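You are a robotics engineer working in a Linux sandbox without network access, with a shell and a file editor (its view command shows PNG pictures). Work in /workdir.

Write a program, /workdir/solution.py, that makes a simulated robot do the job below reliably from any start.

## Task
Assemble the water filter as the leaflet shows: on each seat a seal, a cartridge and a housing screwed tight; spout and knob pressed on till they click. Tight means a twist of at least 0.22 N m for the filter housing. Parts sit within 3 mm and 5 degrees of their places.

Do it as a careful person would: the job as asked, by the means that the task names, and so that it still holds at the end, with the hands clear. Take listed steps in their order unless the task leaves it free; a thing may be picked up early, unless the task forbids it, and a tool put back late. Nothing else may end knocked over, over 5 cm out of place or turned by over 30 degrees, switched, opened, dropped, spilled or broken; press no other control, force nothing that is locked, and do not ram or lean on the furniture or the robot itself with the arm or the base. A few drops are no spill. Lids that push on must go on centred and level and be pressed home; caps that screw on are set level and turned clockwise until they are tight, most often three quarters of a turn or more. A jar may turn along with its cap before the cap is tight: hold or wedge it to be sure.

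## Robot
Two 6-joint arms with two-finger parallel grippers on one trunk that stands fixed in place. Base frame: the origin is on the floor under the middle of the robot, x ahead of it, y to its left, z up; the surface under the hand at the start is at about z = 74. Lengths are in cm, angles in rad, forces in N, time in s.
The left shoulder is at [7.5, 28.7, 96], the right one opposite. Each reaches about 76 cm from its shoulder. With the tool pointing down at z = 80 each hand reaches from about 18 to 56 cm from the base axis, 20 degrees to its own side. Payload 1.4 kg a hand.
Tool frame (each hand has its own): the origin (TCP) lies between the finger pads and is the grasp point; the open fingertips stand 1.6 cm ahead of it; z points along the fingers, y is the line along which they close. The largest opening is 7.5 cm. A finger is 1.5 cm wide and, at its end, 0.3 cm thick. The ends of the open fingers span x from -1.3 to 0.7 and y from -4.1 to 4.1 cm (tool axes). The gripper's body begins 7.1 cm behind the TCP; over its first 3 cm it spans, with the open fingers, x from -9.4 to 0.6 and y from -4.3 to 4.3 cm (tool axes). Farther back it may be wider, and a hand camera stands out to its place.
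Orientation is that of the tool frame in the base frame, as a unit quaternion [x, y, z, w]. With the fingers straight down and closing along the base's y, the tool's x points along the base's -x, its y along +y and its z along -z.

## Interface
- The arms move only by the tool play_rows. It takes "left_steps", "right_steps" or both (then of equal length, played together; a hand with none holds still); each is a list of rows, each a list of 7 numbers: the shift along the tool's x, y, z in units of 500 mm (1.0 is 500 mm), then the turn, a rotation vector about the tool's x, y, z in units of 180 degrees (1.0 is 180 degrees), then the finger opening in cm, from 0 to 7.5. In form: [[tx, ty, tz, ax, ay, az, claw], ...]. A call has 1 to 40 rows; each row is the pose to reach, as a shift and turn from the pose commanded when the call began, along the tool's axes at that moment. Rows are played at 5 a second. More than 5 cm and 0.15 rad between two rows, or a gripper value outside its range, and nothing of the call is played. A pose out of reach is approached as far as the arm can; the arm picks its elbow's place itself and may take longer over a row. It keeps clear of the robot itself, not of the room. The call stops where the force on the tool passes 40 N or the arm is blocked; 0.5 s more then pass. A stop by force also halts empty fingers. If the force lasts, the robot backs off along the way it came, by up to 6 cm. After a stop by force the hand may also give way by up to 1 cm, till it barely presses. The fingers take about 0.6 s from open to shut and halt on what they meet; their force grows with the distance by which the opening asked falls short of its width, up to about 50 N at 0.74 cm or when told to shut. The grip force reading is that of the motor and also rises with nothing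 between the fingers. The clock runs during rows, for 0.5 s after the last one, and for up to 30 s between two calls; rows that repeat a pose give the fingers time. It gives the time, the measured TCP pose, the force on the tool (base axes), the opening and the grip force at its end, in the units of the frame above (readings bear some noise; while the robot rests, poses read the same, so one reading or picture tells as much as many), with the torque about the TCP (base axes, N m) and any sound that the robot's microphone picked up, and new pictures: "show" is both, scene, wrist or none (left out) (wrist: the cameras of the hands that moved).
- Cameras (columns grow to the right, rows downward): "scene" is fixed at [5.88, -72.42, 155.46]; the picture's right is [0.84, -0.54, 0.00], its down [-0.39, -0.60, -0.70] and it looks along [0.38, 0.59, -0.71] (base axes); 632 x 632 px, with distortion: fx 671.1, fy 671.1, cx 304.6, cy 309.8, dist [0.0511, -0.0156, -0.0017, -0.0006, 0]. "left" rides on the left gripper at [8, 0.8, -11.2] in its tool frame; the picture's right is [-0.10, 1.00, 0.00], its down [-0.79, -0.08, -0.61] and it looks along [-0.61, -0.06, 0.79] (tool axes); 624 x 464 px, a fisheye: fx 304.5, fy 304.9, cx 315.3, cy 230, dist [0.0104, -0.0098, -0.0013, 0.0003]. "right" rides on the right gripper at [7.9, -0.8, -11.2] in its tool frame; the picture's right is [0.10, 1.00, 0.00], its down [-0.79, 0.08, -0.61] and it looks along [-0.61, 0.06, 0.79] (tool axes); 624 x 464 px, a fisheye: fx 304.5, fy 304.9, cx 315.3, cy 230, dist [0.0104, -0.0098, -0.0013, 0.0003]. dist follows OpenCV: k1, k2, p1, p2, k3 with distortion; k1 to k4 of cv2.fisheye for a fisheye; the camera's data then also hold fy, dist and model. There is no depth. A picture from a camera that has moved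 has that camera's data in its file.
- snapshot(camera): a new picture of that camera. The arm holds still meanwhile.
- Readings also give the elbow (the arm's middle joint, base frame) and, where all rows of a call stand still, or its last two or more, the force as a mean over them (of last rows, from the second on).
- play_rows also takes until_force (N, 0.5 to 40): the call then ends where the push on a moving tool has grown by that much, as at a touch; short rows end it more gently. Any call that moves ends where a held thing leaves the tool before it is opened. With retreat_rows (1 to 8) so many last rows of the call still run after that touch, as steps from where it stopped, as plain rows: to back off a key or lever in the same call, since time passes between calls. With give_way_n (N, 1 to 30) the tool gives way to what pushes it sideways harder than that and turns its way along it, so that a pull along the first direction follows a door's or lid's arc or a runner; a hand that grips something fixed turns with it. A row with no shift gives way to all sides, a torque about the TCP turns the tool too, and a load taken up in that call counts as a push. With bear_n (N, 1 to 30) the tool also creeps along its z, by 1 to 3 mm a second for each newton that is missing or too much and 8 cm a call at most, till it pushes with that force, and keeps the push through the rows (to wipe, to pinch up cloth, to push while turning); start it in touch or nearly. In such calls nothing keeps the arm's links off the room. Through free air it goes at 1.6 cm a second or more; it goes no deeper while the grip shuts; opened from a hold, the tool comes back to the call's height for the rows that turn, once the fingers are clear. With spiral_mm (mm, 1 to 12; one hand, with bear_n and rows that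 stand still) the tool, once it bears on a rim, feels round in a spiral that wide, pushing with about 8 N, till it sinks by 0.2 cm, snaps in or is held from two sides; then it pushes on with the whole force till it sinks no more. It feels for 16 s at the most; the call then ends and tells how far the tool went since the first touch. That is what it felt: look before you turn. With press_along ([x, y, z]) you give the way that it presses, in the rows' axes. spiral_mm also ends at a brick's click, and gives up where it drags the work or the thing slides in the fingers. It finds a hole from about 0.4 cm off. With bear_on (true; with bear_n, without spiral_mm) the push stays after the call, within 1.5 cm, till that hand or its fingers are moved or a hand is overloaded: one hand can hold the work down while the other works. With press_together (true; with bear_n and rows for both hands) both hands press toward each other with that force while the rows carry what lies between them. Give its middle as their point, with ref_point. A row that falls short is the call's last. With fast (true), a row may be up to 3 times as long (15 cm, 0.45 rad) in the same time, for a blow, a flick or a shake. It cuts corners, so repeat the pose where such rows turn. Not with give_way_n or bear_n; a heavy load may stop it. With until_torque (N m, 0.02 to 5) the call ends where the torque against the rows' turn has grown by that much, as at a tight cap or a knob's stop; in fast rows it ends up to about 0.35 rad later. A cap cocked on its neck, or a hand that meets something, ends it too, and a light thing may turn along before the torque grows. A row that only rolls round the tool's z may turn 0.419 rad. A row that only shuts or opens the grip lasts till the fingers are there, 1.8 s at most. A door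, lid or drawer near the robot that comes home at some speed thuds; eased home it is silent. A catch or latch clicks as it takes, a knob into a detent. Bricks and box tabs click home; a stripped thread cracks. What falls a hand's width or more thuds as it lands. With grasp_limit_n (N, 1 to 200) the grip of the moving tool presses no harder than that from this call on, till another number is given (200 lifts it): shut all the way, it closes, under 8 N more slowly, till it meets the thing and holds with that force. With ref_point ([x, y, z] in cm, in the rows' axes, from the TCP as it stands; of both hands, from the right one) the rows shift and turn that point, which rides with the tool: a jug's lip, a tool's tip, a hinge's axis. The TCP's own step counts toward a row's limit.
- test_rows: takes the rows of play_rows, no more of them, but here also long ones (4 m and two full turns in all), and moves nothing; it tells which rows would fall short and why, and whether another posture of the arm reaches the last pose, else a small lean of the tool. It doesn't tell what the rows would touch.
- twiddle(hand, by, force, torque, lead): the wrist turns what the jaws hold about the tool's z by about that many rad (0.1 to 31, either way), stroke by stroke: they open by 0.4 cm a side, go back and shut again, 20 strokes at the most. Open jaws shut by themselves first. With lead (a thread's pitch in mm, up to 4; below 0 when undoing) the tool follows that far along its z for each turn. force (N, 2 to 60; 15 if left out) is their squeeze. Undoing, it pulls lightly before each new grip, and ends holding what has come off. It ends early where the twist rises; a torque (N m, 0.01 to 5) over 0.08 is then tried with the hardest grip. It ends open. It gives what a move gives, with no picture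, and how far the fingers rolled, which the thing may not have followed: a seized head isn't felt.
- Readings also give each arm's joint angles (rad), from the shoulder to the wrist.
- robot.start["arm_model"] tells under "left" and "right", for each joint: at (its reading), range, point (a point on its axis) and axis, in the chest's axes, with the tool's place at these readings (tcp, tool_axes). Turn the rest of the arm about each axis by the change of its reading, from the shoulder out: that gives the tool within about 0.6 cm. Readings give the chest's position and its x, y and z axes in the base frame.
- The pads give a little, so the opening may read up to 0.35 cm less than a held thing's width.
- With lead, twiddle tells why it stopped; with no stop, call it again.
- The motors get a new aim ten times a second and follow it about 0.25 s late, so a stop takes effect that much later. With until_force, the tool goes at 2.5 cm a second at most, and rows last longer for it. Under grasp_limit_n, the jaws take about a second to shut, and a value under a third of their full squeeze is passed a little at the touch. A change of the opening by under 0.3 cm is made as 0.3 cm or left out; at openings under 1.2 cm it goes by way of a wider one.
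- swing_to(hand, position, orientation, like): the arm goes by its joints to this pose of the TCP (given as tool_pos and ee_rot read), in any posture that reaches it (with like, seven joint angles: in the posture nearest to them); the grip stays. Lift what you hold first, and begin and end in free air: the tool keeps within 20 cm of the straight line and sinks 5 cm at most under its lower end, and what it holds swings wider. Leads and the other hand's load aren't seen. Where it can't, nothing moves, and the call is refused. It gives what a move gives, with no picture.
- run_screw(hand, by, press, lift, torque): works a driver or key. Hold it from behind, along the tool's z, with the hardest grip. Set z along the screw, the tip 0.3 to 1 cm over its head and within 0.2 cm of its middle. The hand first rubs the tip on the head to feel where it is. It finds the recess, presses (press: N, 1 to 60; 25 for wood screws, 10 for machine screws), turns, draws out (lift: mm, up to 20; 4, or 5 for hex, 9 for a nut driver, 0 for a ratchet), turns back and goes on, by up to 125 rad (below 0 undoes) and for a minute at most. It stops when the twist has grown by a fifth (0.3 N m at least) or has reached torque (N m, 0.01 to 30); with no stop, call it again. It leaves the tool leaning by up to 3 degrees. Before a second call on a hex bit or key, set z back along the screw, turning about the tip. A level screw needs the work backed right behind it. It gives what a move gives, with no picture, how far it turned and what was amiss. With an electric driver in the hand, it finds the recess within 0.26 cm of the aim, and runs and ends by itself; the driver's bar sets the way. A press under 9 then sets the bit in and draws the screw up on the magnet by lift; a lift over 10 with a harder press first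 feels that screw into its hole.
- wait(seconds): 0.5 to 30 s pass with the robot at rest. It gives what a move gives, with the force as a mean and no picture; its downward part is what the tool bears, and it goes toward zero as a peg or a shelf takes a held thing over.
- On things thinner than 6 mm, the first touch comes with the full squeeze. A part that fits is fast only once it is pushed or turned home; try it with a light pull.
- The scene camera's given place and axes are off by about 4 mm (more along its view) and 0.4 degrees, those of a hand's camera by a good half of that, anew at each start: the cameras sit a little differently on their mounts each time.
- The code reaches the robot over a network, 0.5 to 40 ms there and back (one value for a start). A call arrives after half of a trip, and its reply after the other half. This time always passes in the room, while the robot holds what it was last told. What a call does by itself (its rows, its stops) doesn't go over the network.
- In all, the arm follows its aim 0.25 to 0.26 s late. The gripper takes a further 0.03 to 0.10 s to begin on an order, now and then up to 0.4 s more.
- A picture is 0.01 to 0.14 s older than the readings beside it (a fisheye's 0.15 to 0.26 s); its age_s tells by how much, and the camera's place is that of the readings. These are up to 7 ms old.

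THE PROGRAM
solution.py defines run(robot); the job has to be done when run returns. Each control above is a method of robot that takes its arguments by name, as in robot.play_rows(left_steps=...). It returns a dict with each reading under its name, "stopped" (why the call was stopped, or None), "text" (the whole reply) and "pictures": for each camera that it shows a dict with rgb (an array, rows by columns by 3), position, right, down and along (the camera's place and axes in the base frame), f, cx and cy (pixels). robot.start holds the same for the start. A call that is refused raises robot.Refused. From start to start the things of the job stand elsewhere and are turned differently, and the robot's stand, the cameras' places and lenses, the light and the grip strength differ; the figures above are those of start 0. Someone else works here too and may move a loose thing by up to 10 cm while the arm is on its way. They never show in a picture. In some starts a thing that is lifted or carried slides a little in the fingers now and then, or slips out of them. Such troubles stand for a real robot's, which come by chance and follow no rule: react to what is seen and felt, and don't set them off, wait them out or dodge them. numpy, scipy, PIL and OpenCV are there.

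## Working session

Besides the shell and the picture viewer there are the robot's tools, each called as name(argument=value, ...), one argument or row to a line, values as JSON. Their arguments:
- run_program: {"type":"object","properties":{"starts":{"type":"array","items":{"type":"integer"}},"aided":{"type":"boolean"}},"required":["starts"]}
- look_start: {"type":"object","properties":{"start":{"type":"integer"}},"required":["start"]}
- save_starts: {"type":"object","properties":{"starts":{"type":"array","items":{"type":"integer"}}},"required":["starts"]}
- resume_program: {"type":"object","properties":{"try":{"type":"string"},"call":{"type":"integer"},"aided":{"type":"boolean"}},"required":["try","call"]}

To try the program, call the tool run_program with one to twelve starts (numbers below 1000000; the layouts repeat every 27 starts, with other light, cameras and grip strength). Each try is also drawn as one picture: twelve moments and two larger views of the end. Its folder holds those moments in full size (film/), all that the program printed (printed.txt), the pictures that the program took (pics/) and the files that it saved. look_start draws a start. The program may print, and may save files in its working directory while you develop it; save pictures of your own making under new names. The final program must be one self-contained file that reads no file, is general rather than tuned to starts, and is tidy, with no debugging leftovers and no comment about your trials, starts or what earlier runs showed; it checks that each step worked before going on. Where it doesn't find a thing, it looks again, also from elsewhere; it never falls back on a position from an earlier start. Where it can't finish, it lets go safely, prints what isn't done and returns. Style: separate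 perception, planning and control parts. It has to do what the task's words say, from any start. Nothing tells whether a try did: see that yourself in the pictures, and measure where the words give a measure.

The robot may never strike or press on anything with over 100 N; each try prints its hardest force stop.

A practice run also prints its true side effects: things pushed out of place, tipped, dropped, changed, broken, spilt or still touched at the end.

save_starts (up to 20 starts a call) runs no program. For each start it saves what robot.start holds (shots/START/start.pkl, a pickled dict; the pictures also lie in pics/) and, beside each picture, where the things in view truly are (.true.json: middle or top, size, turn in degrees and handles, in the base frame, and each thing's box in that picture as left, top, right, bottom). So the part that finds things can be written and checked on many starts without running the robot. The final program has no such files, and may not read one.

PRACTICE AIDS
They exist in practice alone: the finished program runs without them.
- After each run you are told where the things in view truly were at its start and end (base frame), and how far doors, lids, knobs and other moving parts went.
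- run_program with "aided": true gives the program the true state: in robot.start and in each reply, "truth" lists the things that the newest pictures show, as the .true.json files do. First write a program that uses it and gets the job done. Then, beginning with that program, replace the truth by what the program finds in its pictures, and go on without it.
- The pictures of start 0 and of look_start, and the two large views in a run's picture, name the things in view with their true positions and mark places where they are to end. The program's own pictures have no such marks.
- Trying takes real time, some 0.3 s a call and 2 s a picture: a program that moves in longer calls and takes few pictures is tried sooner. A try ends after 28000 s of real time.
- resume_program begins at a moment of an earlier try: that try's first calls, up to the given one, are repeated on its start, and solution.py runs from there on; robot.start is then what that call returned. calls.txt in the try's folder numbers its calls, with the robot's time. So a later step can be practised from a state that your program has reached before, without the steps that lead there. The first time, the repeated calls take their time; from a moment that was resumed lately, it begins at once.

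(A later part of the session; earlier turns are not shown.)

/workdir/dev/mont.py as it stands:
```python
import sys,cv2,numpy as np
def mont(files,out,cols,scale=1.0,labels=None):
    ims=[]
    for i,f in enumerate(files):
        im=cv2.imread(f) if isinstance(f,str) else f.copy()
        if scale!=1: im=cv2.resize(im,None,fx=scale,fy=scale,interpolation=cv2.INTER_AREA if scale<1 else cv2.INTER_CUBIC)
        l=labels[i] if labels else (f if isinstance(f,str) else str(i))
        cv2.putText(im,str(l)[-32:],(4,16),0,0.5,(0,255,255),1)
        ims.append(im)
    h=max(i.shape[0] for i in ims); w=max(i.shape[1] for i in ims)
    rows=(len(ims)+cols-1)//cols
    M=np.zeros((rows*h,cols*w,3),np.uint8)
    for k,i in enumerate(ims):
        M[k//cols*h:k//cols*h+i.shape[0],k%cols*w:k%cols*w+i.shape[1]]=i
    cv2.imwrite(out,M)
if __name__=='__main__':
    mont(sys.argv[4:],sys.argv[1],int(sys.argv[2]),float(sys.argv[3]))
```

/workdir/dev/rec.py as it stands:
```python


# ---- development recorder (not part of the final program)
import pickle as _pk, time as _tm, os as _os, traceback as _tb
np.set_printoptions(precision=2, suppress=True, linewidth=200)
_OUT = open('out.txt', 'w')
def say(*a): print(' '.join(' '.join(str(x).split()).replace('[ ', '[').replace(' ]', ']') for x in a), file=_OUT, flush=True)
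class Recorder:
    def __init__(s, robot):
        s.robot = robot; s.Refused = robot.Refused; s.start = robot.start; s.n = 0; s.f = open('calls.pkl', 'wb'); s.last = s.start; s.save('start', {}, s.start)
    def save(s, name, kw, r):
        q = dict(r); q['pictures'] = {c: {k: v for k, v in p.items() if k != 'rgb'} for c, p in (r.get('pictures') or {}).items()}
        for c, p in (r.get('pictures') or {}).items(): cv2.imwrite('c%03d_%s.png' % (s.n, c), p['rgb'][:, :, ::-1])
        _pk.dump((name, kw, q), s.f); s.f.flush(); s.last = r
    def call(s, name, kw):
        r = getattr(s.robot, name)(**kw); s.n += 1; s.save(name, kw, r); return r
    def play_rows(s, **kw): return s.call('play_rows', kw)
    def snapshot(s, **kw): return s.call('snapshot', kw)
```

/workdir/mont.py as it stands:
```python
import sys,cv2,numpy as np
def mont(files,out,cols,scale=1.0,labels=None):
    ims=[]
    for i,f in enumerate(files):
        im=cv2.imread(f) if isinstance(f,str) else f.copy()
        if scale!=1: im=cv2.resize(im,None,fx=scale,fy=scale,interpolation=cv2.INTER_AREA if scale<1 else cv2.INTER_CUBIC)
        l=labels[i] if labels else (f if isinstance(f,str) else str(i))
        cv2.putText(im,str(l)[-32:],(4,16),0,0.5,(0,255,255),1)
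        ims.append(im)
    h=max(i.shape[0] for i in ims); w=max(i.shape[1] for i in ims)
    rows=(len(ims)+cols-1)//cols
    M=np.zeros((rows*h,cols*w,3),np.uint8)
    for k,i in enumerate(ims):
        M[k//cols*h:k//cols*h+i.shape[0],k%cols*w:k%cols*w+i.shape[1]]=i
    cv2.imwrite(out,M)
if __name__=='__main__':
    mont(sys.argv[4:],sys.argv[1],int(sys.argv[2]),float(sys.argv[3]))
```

run_program(
  starts=[3,7,8,9,12,13,17,18,19,22,25,26],
  aided=true,
)

```text
start 3: the program ran to its end; ended at 39 s after 12 calls; force stops 0; side effects: none; picture: runs/025_start3/film.png
truly, at the start (base frame, cm): water filter base middle [65.3, -1.1, 77.3], turned 98.0 degrees; sealing ring middle [43.8, 9.1, 75.8], turned -97.0 degrees; white sediment cartridge middle [54.1, 40.6, 77.8], turned -91.0 degrees; sealing ring middle [42.7, 0.7, 75.8], turned -97.0 degrees; black carbon cartridge middle [40.0, 29.4, 77.8], turned -156.0 degrees; sealing ring middle [41.5, -7.6, 75.8], turned -98.0 degrees; orange mineral cartridge middle [55.9, 20.9, 77.8], turned 89.0 degrees; filter housing middle [45.0, -42.9, 76.8], turned -176.0 degrees; filter housing middle [34.5, -29.7, 76.8], turned 36.0 degrees; filter housing middle [37.8, -17.1, 76.8], turned 3.0 degrees; swivel spout middle [49.2, -17.1, 75.0], turned 2.0 degrees; tap knob middle [59.0, 27.4, 74.9], turned -7.0 degrees; seal rest middle [42.7, 0.7, 74.8], turned -97.0 degrees; spout holder middle [61.5, -29.0, 75.5], turned -90.0 degrees
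truly, at the end (base frame, cm): water filter base middle [65.3, -1.1, 77.3], turned 98.0 degrees; sealing ring middle [43.8, 9.1, 75.8], turned -97.0 degrees; white sediment cartridge middle [54.1, 40.6, 77.8], turned -91.0 degrees; sealing ring middle [42.7, 0.7, 75.8], turned -97.0 degrees; black carbon cartridge middle [40.0, 29.4, 77.8], turned -156.0 degrees; sealing ring middle [41.5, -7.6, 75.8], turned -98.0 degrees; orange mineral cartridge middle [55.9, 20.9, 77.8], turned 89.0 degrees; filter housing middle [45.0, -42.9, 76.8], turned -176.0 degrees; filter housing middle [34.5, -29.7, 76.8], turned 36.0 degrees; filter housing middle [37.8, -17.1, 76.8], turned 3.0 degrees; swivel spout middle [49.2, -17.1, 75.0], turned 2.0 degrees; tap knob middle [59.0, 27.4, 74.9], turned -7.0 degrees

start 7: the program ran to its end; ended at 40 s after 12 calls; force stops 0; side effects: none; picture: runs/025_start7/film.png
truly, at the start (base frame, cm): water filter base middle [55.8, 12.8, 77.3], turned -89.0 degrees; sealing ring middle [36.7, 13.0, 75.8], turned -90.0 degrees; white sediment cartridge middle [72.8, 8.0, 77.8], turned -124.0 degrees; sealing ring middle [36.7, 4.5, 75.8], turned -90.0 degrees; black carbon cartridge middle [60.0, 36.8, 77.8], turned 25.0 degrees; sealing ring middle [36.8, -4.0, 75.8], turned -90.0 degrees; orange mineral cartridge middle [33.1, 33.8, 77.8], turned 147.0 degrees; filter housing middle [49.3, -30.9, 76.8], turned -68.0 degrees; filter housing middle [37.1, -17.3, 76.8], turned 46.0 degrees; filter housing middle [50.0, -18.9, 76.8], turned 5.0 degrees; swivel spout middle [62.9, -17.9, 75.8], turned 152.0 degrees; tap knob middle [72.6, 18.0, 74.9], turned 51.0 degrees; seal rest middle [36.7, 4.5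, 74.8], turned -90.0 degrees
truly, at the end (base frame, cm): water filter base middle [55.8, 12.8, 77.3], turned -89.0 degrees; sealing ring middle [36.7, 13.0, 75.8], turned -90.0 degrees; white sediment cartridge middle [72.8, 8.0, 77.8], turned -124.0 degrees; sealing ring middle [36.7, 4.5, 75.8], turned -90.0 degrees; black carbon cartridge middle [60.0, 36.8, 77.8], turned 25.0 degrees; sealing ring middle [36.8, -4.0, 75.8], turned -90.0 degrees; orange mineral cartridge middle [33.1, 33.8, 77.8], turned 147.0 degrees; filter housing middle [49.3, -30.9, 76.8], turned -68.0 degrees; filter housing middle [37.1, -17.3, 76.8], turned 46.0 degrees; filter housing middle [50.0, -18.9, 76.8], turned 5.0 degrees; swivel spout middle [62.9, -17.9, 75.8], turned 152.0 degrees; tap knob middle [72.6, 18.0, 74.9], turned 51.0 degrees

start 8: the program ran to its end; ended at 39 s after 12 calls; force stops 0; side effects: none; picture: runs/025_start8/film.png
truly, at the start (base frame, cm): water filter base middle [60.9, -1.4, 77.3], turned 86.0 degrees; sealing ring middle [44.6, 5.0, 75.8], turned -98.0 degrees; white sediment cartridge middle [63.8, 32.4, 77.8], turned -100.0 degrees; sealing ring middle [43.4, -3.4, 75.8], turned -98.0 degrees; black carbon cartridge middle [68.8, 24.2, 77.8], turned 56.0 degrees; sealing ring middle [42.0, -11.5, 75.8], turned -98.0 degrees; orange mineral cartridge middle [48.5, 28.1, 77.8], turned 30.0 degrees; filter housing middle [77.2, -15.7, 76.8], turned 170.0 degrees; filter housing middle [44.2, -49.1, 76.8], turned 135.0 degrees; filter housing middle [48.0, -39.4, 76.8], turned 156.0 degrees; swivel spout middle [43.6, -21.9, 75.9], turned 167.0 degrees; tap knob middle [55.7, 25.3, 74.9], turned -71.0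 degrees; seal rest middle [43.4, -3.4, 74.8], turned -98.0 degrees; spout holder middle [66.5, -34.0, 75.5], turned -90.0 degrees
truly, at the end (base frame, cm): water filter base middle [60.9, -1.4, 77.3], turned 86.0 degrees; sealing ring middle [44.6, 5.0, 75.8], turned -98.0 degrees; white sediment cartridge middle [63.8, 32.4, 77.8], turned -100.0 degrees; sealing ring middle [43.4, -3.4, 75.8], turned -98.0 degrees; black carbon cartridge middle [68.8, 24.2, 77.8], turned 56.0 degrees; sealing ring middle [42.0, -11.5, 75.8], turned -98.0 degrees; orange mineral cartridge middle [48.5, 28.1, 77.8], turned 30.0 degrees; filter housing middle [77.2, -15.7, 76.8], turned 170.0 degrees; filter housing middle [44.2, -49.1, 76.8], turned 135.0 degrees; filter housing middle [48.0, -39.4, 76.8], turned 156.0 degrees; swivel spout middle [43.6, -21.9, 75.9], turned 167.0 degrees; tap knob middle [55.7, 25.3, 74.9], turned -71.0 degrees

start 9: the program ran to its end; ended at 39 s after 12 calls; force stops 0; side effects: none; picture: runs/025_start9/film.png
truly, at the start (base frame, cm): water filter base middle [48.4, -6.9, 77.3], turned -93.0 degrees; sealing ring middle [33.8, -1.1, 75.8], turned -88.0 degrees; white sediment cartridge middle [63.0, -8.1, 77.8], turned -17.0 degrees; sealing ring middle [34.1, -9.6, 75.8], turned -88.0 degrees; black carbon cartridge middle [65.4, 2.5, 77.8], turned -72.0 degrees; sealing ring middle [34.4, -18.1, 75.8], turned -88.0 degrees; orange mineral cartridge middle [33.6, 12.5, 77.8], turned 76.0 degrees; filter housing middle [36.1, -30.3, 76.8], turned -75.0 degrees; filter housing middle [63.6, -27.6, 76.8], turned -164.0 degrees; filter housing middle [35.6, -43.9, 76.8], turned 95.0 degrees; swivel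 spout middle [49.2, -38.6, 75.8], turned 166.0 degrees; tap knob middle [25.3, -5.4, 74.9], turned -44.0 degrees; seal rest middle [34.1, -9.6, 74.8], turned -88.0 degrees; spout holder middle [51.0, -36.7, 75.5], turned -72.0 degrees
truly, at the end (base frame, cm): water filter base middle [48.4, -6.9, 77.3], turned -93.0 degrees; sealing ring middle [33.8, -1.1, 75.8], turned -88.0 degrees; white sediment cartridge middle [63.0, -8.1, 77.8], turned -17.0 degrees; sealing ring middle [34.1, -9.6, 75.8], turned -88.0 degrees; black carbon cartridge middle [65.4, 2.5, 77.8], turned -72.0 degrees; sealing ring middle [34.4, -18.1, 75.8], turned -88.0 degrees; orange mineral cartridge middle [33.6, 12.5, 77.8], turned 76.0 degrees; filter housing middle [36.1, -30.3, 76.8], turned -75.0 degrees; filter housing middle [63.6, -27.6, 76.8], turned -164.0 degrees; filter housing middle [35.6, -43.9, 76.8], turned 95.0 degrees; swivel spout middle [49.2, -38.6, 75.8], turned 166.0 degrees; tap knob middle [25.3, -5.4, 74.9], turned -44.0 degrees; spout holder middle [51.0, -36.7, 75.5], turned -72.0 degrees; seal rest middle [34.1, -9.6, 74.8], turned -88.0 degrees

start 12: the program ran to its end; ended at 40 s after 12 calls; force stops 0; side effects: none; picture: runs/025_start12/film.png
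truly, at the start (base frame, cm): water filter base middle [42.8, 8.0, 77.3], turned -90.0 degrees; sealing ring middle [29.5, 25.1, 75.8], turned -91.0 degrees; white sediment cartridge middle [53.0, 15.5, 77.8], turned -176.0 degrees; sealing ring middle [29.3, 16.6, 75.8], turned -91.0 degrees; black carbon cartridge middle [31.5, 47.2, 77.8], turned 117.0 degrees; sealing ring middle [29.1, 8.1, 75.8], turned -91.0 degrees; orange mineral cartridge middle [61.9, 19.4, 77.8], turned 66.0 degrees; filter housing middle [41.3, -36.2, 76.8], turned -61.0 degrees; filter housing middle [29.4, -16.6, 76.8], turned -99.0 degrees; filter housing middle [57.0, 3.6, 76.8], turned 46.0 degrees; swivel spout middle [53.3, -19.4, 75.7], turned -47.0 degrees; tap knob middle [60.5, 31.8, 74.9], turned 118.0 degrees; seal rest middle [29.3, 16.6, 74.8], turned -91.0 degrees; spout holder middle [56.7, -11.0, 75.5], turned -89.0 degrees
truly, at the end (base frame, cm): water filter base middle [42.8, 8.0, 77.3], turned -90.0 degrees; sealing ring middle [29.5, 25.1, 75.8], turned -91.0 degrees; white sediment cartridge middle [53.0, 15.5, 77.8], turned -176.0 degrees; sealing ring middle [29.3, 16.6, 75.8], turned -91.0 degrees; black carbon cartridge middle [31.5, 47.2, 77.8], turned 117.0 degrees; sealing ring middle [29.1, 8.1, 75.8], turned -91.0 degrees; orange mineral cartridge middle [61.9, 19.4, 77.8], turned 66.0 degrees; filter housing middle [41.3, -36.2, 76.8], turned -61.0 degrees; filter housing middle [29.4, -16.6, 76.8], turned -99.0 degrees; filter housing middle [57.0, 3.6, 76.8], turned 46.0 degrees; swivel spout middle [53.3, -19.4, 75.7], turned -47.0 degrees; tap knob middle [60.5, 31.8, 74.9], turned 118.0 degrees; seal rest middle [29.3, 16.6, 74.8], turned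 -91.0 degrees

start 13: the program ran to its end; ended at 39 s after 12 calls; force stops 0; side effects: none; picture: runs/025_start13/film.png
truly, at the start (base frame, cm): water filter base middle [47.7, 2.6, 77.3], turned -94.0 degrees; sealing ring middle [28.3, 8.2, 75.8], turned -87.0 degrees; white sediment cartridge middle [35.4, 32.0, 77.8], turned -50.0 degrees; sealing ring middle [28.7, -0.3, 75.8], turned -87.0 degrees; black carbon cartridge middle [37.0, 17.7, 77.8], turned -162.0 degrees; sealing ring middle [29.2, -8.8, 75.8], turned -87.0 degrees; orange mineral cartridge middle [60.8, -1.0, 77.8], turned 108.0 degrees; filter housing middle [31.6, -21.8, 76.8], turned -82.0 degrees; filter housing middle [44.7, -27.0, 76.8], turned 46.0 degrees; filter housing middle [30.4, -35.6, 76.8], turned -3.0 degrees; swivel spout middle [68.2, -24.7, 75.1], turned -29.0 degrees; tap knob middle [40.1, 25.6, 74.9], turned -14.0 degrees; seal rest middle [28.7, -0.3, 74.8], turned -87.0 degrees; spout holder middle [61.6, -23.3, 75.5], turned -107.0 degrees
truly, at the end (base frame, cm): water filter base middle [47.7, 2.6, 77.3], turned -94.0 degrees; sealing ring middle [28.3, 8.2, 75.8], turned -87.0 degrees; white sediment cartridge middle [35.4, 32.0, 77.8], turned -50.0 degrees; sealing ring middle [28.7, -0.3, 75.8], turned -87.0 degrees; black carbon cartridge middle [37.0, 17.7, 77.8], turned -162.0 degrees; sealing ring middle [29.2, -8.8, 75.8], turned -87.0 degrees; orange mineral cartridge middle [60.8, -1.0, 77.8], turned 108.0 degrees; filter housing middle [31.6, -21.8, 76.8], turned -82.0 degrees; filter housing middle [44.7, -27.0, 76.8], turned 46.0 degrees; filter housing middle [30.4, -35.6, 76.8], turned -3.0 degrees;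 swivel spout middle [68.2, -24.7, 75.1], turned -29.0 degrees; tap knob middle [40.1, 25.6, 74.9], turned -14.0 degrees

start 17: the program ran to its end; ended at 40 s after 12 calls; force stops 0; side effects: none; picture: runs/025_start17/film.png
truly, at the start (base frame, cm): water filter base middle [53.2, 7.5, 77.3], turned -99.0 degrees; sealing ring middle [31.3, 3.8, 75.8], turned -65.0 degrees; white sediment cartridge middle [29.3, 30.7, 77.8], turned 38.0 degrees; sealing ring middle [34.9, -3.9, 75.8], turned -65.0 degrees; black carbon cartridge middle [44.5, 49.5, 77.8], turned -155.0 degrees; sealing ring middle [38.4, -11.6, 75.8], turned -65.0 degrees; orange mineral cartridge middle [49.1, 33.8, 77.8], turned -131.0 degrees; filter housing middle [40.7, -33.2, 76.8], turned 60.0 degrees; filter housing middle [27.9, -23.9, 76.8], turned 173.0 degrees; filter housing middle [29.2, -40.3, 76.8], turned -80.0 degrees; swivel spout middle [52.3, -34.8, 75.6], turned -36.0 degrees; tap knob middle [31.7, 13.6, 74.9], turned -32.0 degrees; seal rest middle [34.9, -3.9, 74.8], turned -65.0 degrees; spout holder middle [52.5, -28.7, 75.5], turned -73.0 degrees
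truly, at the end (base frame, cm): water filter base middle [53.2, 7.5, 77.3], turned -99.0 degrees; sealing ring middle [31.3, 3.8, 75.8], turned -65.0 degrees; white sediment cartridge middle [29.3, 30.7, 77.8], turned 38.0 degrees; sealing ring middle [34.9, -3.9, 75.8], turned -65.0 degrees; black carbon cartridge middle [44.5, 49.5, 77.8], turned -155.0 degrees; sealing ring middle [38.4, -11.6, 75.8], turned -65.0 degrees; orange mineral cartridge middle [49.1, 33.8, 77.8], turned -131.0 degrees; filter housing middle [40.7, -33.2, 76.8], turned 60.0 degrees; filter housing middle [27.9, -23.9, 76.8], turned 173.0 degrees; filter housing middle [29.2, -40.3, 76.8], turned -80.0 degrees; swivel spout middle [52.3, -34.8, 75.6], turned -36.0 degrees; tap knob middle [31.7, 13.6, 74.9], turned -32.0 degrees; spout holder middle [52.5, -28.7, 75.5], turned -73.0 degrees

start 18: the program ran to its end; ended at 39 s after 12 calls; force stops 0; side effects: none; picture: runs/025_start18/film.png
truly, at the start (base frame, cm): water filter base middle [64.4, 6.4, 77.3], turned -88.0 degrees; sealing ring middle [39.5, 14.0, 75.8], turned -90.0 degrees; white sediment cartridge middle [62.4, 40.3, 77.8], turned -88.0 degrees; sealing ring middle [39.5, 5.5, 75.8], turned -90.0 degrees; black carbon cartridge middle [51.6, 38.3, 77.8], turned -169.0 degrees; sealing ring middle [39.5, -3.0, 75.8], turned -90.0 degrees; orange mineral cartridge middle [50.5, 46.5, 77.8], turned -66.0 degrees; filter housing middle [35.0, -17.6, 76.8], turned 134.0 degrees; filter housing middle [50.3, -35.7, 76.8], turned -87.0 degrees; filter housing middle [51.2, -13.2, 76.8], turned -69.0 degrees; swivel spout middle [33.1, -27.1, 74.4], turned 32.0 degrees; tap knob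 middle [41.1, 21.4, 74.9], turned -85.0 degrees; seal rest middle [39.5, 5.5, 74.8], turned -90.0 degrees
truly, at the end (base frame, cm): water filter base middle [64.4, 6.4, 77.3], turned -88.0 degrees; sealing ring middle [39.5, 14.0, 75.8], turned -90.0 degrees; white sediment cartridge middle [62.4, 40.3, 77.8], turned -88.0 degrees; sealing ring middle [39.5, 5.5, 75.8], turned -90.0 degrees; black carbon cartridge middle [51.6, 38.3, 77.8], turned -169.0 degrees; sealing ring middle [39.5, -3.0, 75.8], turned -90.0 degrees; orange mineral cartridge middle [50.5, 46.5, 77.8], turned -66.0 degrees; filter housing middle [35.0, -17.6, 76.8], turned 134.0 degrees; filter housing middle [50.3, -35.7, 76.8], turned -87.0 degrees; filter housing middle [51.2, -13.2, 76.8], turned -69.0 degrees; swivel spout middle [33.1, -27.1, 74.4], turned 32.0 degrees; tap knob middle [41.1, 21.4, 74.9], turned -85.0 degrees

start 19: the program ran to its end; ended at 41 s after 12 calls; force stops 0; side effects: none; picture: runs/025_start19/film.png
truly, at the start (base frame, cm): water filter base middle [43.0, 11.0, 77.3], turned -90.0 degrees; sealing ring middle [26.4, 24.2, 75.8], turned -78.0 degrees; white sediment cartridge middle [56.3, 47.8, 77.8], turned 58.0 degrees; sealing ring middle [28.1, 15.9, 75.8], turned -78.0 degrees; black carbon cartridge middle [28.2, 38.0, 77.8], turned 147.0 degrees; sealing ring middle [29.8, 7.6, 75.8], turned -78.0 degrees; orange mineral cartridge middle [46.8, 42.6, 77.8], turned 89.0 degrees; filter housing middle [38.2, -17.9, 76.8], turned -67.0 degrees; filter housing middle [28.9, -19.2, 76.8], turned 93.0 degrees; filter housing middle [60.3, -14.8, 76.8], turned -149.0 degrees; swivel spout middle [54.6, -1.2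, 75.0], turned -28.0 degrees; tap knob middle [41.9, 43.5, 74.9], turned -96.0 degrees; seal rest middle [28.1, 15.9, 74.8], turned -78.0 degrees; spout holder middle [51.5, -19.0, 75.5], turned -90.0 degrees
truly, at the end (base frame, cm): water filter base middle [43.0, 11.0, 77.3], turned -90.0 degrees; sealing ring middle [26.4, 24.2, 75.8], turned -78.0 degrees; white sediment cartridge middle [56.3, 47.8, 77.8], turned 58.0 degrees; sealing ring middle [28.1, 15.9, 75.8], turned -78.0 degrees; black carbon cartridge middle [28.2, 38.0, 77.8], turned 147.0 degrees; sealing ring middle [29.8, 7.6, 75.8], turned -78.0 degrees; orange mineral cartridge middle [46.8, 42.6, 77.8], turned 89.0 degrees; filter housing middle [38.2, -17.9, 76.8], turned -67.0 degrees; filter housing middle [28.9, -19.2, 76.8], turned 93.0 degrees; filter housing middle [60.3, -14.8, 76.8], turned -149.0 degrees; swivel spout middle [54.6, -1.2, 75.0], turned -28.0 degrees; tap knob middle [41.9, 43.5, 74.9], turned -96.0 degrees; seal rest middle [28.1, 15.9, 74.8], turned -78.0 degrees; spout holder middle [51.5, -19.0, 75.5], turned -90.0 degrees

start 22: the program ran to its end; ended at 39 s after 12 calls; force stops 0; side effects: none; picture: runs/025_start22/film.png
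truly, at the start (base frame, cm): water filter base middle [55.0, 8.4, 77.3], turned -100.0 degrees; sealing ring middle [31.0, 4.1, 75.8], turned -85.0 degrees; white sediment cartridge middle [41.3, 7.8, 77.8], turned -9.0 degrees; sealing ring middle [31.8, -4.4, 75.8], turned -85.0 degrees; black carbon cartridge middle [45.0, 47.6, 77.8], turned 161.0 degrees; sealing ring middle [32.5, -12.9, 75.8], turned -85.0 degrees; orange mineral cartridge middle [54.9, 37.8, 77.8], turned -139.0 degrees; filter housing middle [44.4, -17.3, 76.8], turned 148.0 degrees; filter housing middle [31.5, -26.1, 76.8], turned 23.0 degrees; filter housing middle [45.1, -35.9, 76.8], turned 155.0 degrees; swivel spout middle [65.4, -23.2, 75.7], turned 127.0 degrees; tap knob middle [36.9, 17.4, 74.9], turned -137.0 degrees; seal rest middle [31.8, -4.4, 74.8], turned -85.0 degrees; spout holder middle [58.2, -31.7, 75.5], turned -95.0 degrees
truly, at the end (base frame, cm): water filter base middle [55.0, 8.4, 77.3], turned -100.0 degrees; sealing ring middle [31.0, 4.1, 75.8], turned -85.0 degrees; white sediment cartridge middle [41.3, 7.8, 77.8], turned -9.0 degrees; sealing ring middle [31.8, -4.4, 75.8], turned -85.0 degrees; black carbon cartridge middle [45.0, 47.6, 77.8], turned 161.0 degrees; sealing ring middle [32.5, -12.9, 75.8], turned -85.0 degrees; orange mineral cartridge middle [54.9, 37.8, 77.8], turned -139.0 degrees; filter housing middle [44.4, -17.3, 76.8], turned 148.0 degrees; filter housing middle [31.5, -26.1, 76.8], turned 23.0 degrees; filter housing middle [45.1, -35.9, 76.8], turned 155.0 degrees; swivel spout middle [65.4, -23.2, 75.7], turned 127.0 degrees; tap knob middle [36.9, 17.4, 74.9], turned -137.0 degrees; spout holder middle [58.2, -31.7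, 75.5], turned -95.0 degrees

start 25: the program ran to its end; ended at 38 s after 12 calls; force stops 0; side effects: none; picture: runs/025_start25/film.png
truly, at the start (base frame, cm): water filter base middle [56.1, 9.7, 77.3], turned 101.0 degrees; sealing ring middle [38.1, 11.4, 75.8], turned -79.0 degrees; white sediment cartridge middle [32.4, 21.8, 77.8], turned 74.0 degrees; sealing ring middle [39.7, 3.0, 75.8], turned -79.0 degrees; black carbon cartridge middle [54.9, 35.2, 77.8], turned -69.0 degrees; sealing ring middle [41.3, -5.4, 75.8], turned -79.0 degrees; orange mineral cartridge middle [35.5, 47.1, 77.8], turned 85.0 degrees; filter housing middle [45.8, -36.9, 76.8], turned 84.0 degrees; filter housing middle [33.0, -27.5, 76.8], turned 124.0 degrees; filter housing middle [50.5, -25.6, 79.0], turned -65.0 degrees; swivel spout middle [61.4, -28.6, 75.6], turned 133.0 degrees; tap knob middle [29.5, 27.6, 74.9], turned -34.0 degrees; seal rest middle [39.7, 3.0, 74.8], turned -79.0 degrees; spout holder middle [59.7, -20.7, 75.5], turned -65.0 degrees
truly, at the end (base frame, cm): water filter base middle [56.1, 9.7, 77.3], turned 101.0 degrees; sealing ring middle [38.1, 11.4, 75.8], turned -79.0 degrees; white sediment cartridge middle [32.4, 21.8, 77.8], turned 74.0 degrees; sealing ring middle [39.7, 3.0, 75.8], turned -79.0 degrees; black carbon cartridge middle [54.9, 35.2, 77.8], turned -69.0 degrees; sealing ring middle [41.3, -5.4, 75.8], turned -79.0 degrees; orange mineral cartridge middle [35.5, 47.1, 77.8], turned 85.0 degrees; filter housing middle [45.8, -36.9, 76.8], turned 84.0 degrees; filter housing middle [33.0, -27.5, 76.8], turned 124.0 degrees; filter housing middle [50.5, -25.6, 79.0], turned -65.0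 degrees; swivel spout middle [61.4, -28.6, 75.6], turned 133.0 degrees; tap knob middle [29.5, 27.6, 74.9], turned -34.0 degrees

start 26: the program ran to its end; ended at 39 s after 12 calls; force stops 0; side effects: none; picture: runs/025_start26/film.png
truly, at the start (base frame, cm): water filter base middle [43.0, 6.0, 77.3], turned -90.0 degrees; sealing ring middle [30.0, 12.0, 75.8], turned -97.0 degrees; white sediment cartridge middle [36.2, 37.8, 77.8], turned 153.0 degrees; sealing ring middle [29.0, 3.6, 75.8], turned -97.0 degrees; black carbon cartridge middle [54.1, 6.3, 77.8], turned -126.0 degrees; sealing ring middle [28.0, -4.9, 75.8], turned -97.0 degrees; orange mineral cartridge middle [58.1, 25.1, 77.8], turned 102.0 degrees; filter housing middle [34.1, -19.1, 76.8], turned 164.0 degrees; filter housing middle [55.1, -12.2, 76.8], turned -116.0 degrees; filter housing middle [31.2, -31.0, 76.8], turned -151.0 degrees; swivel spout middle [52.3, -25.0, 75.4], turned -170.0 degrees; tap knob middle [34.6, 28.8, 74.9], turned -85.0 degrees; seal rest middle [29.0, 3.6, 74.8], turned -97.0 degrees; spout holder middle [48.6, -26.4, 75.5], turned -97.0 degrees
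truly, at the end (base frame, cm): water filter base middle [43.0, 6.0, 77.3], turned -90.0 degrees; sealing ring middle [30.0, 12.0, 75.8], turned -97.0 degrees; white sediment cartridge middle [36.2, 37.8, 77.8], turned 153.0 degrees; sealing ring middle [29.0, 3.6, 75.8], turned -97.0 degrees; black carbon cartridge middle [54.1, 6.3, 77.8], turned -126.0 degrees; sealing ring middle [28.0, -4.9, 75.8], turned -97.0 degrees; orange mineral cartridge middle [58.1, 25.1, 77.8], turned 102.0 degrees; filter housing middle [34.1, -19.1, 76.8], turned 164.0 degrees; filter housing middle [55.1, -12.2, 76.8], turned -116.0 degrees; filter housing middle [31.2, -31.0, 76.8], turned -151.0 degrees; swivel spout middle [52.3, -25.0, 75.4], turned -170.0 degrees; tap knob middle [34.6, 28.8, 74.9], turned -85.0 degrees; spout holder middle [48.6, -26.4, 75.5], turned -97.0 degrees
```

```bash
cd /workdir
r=runs/025_start12; python mont.py v/a.png 3 0.95 $r/c002_left.png $r/c003_left.png $r/c004_left.png $r/c005_left.png $r/c008_right.png $r/c012_scene.png
```

```text
(no output)
```

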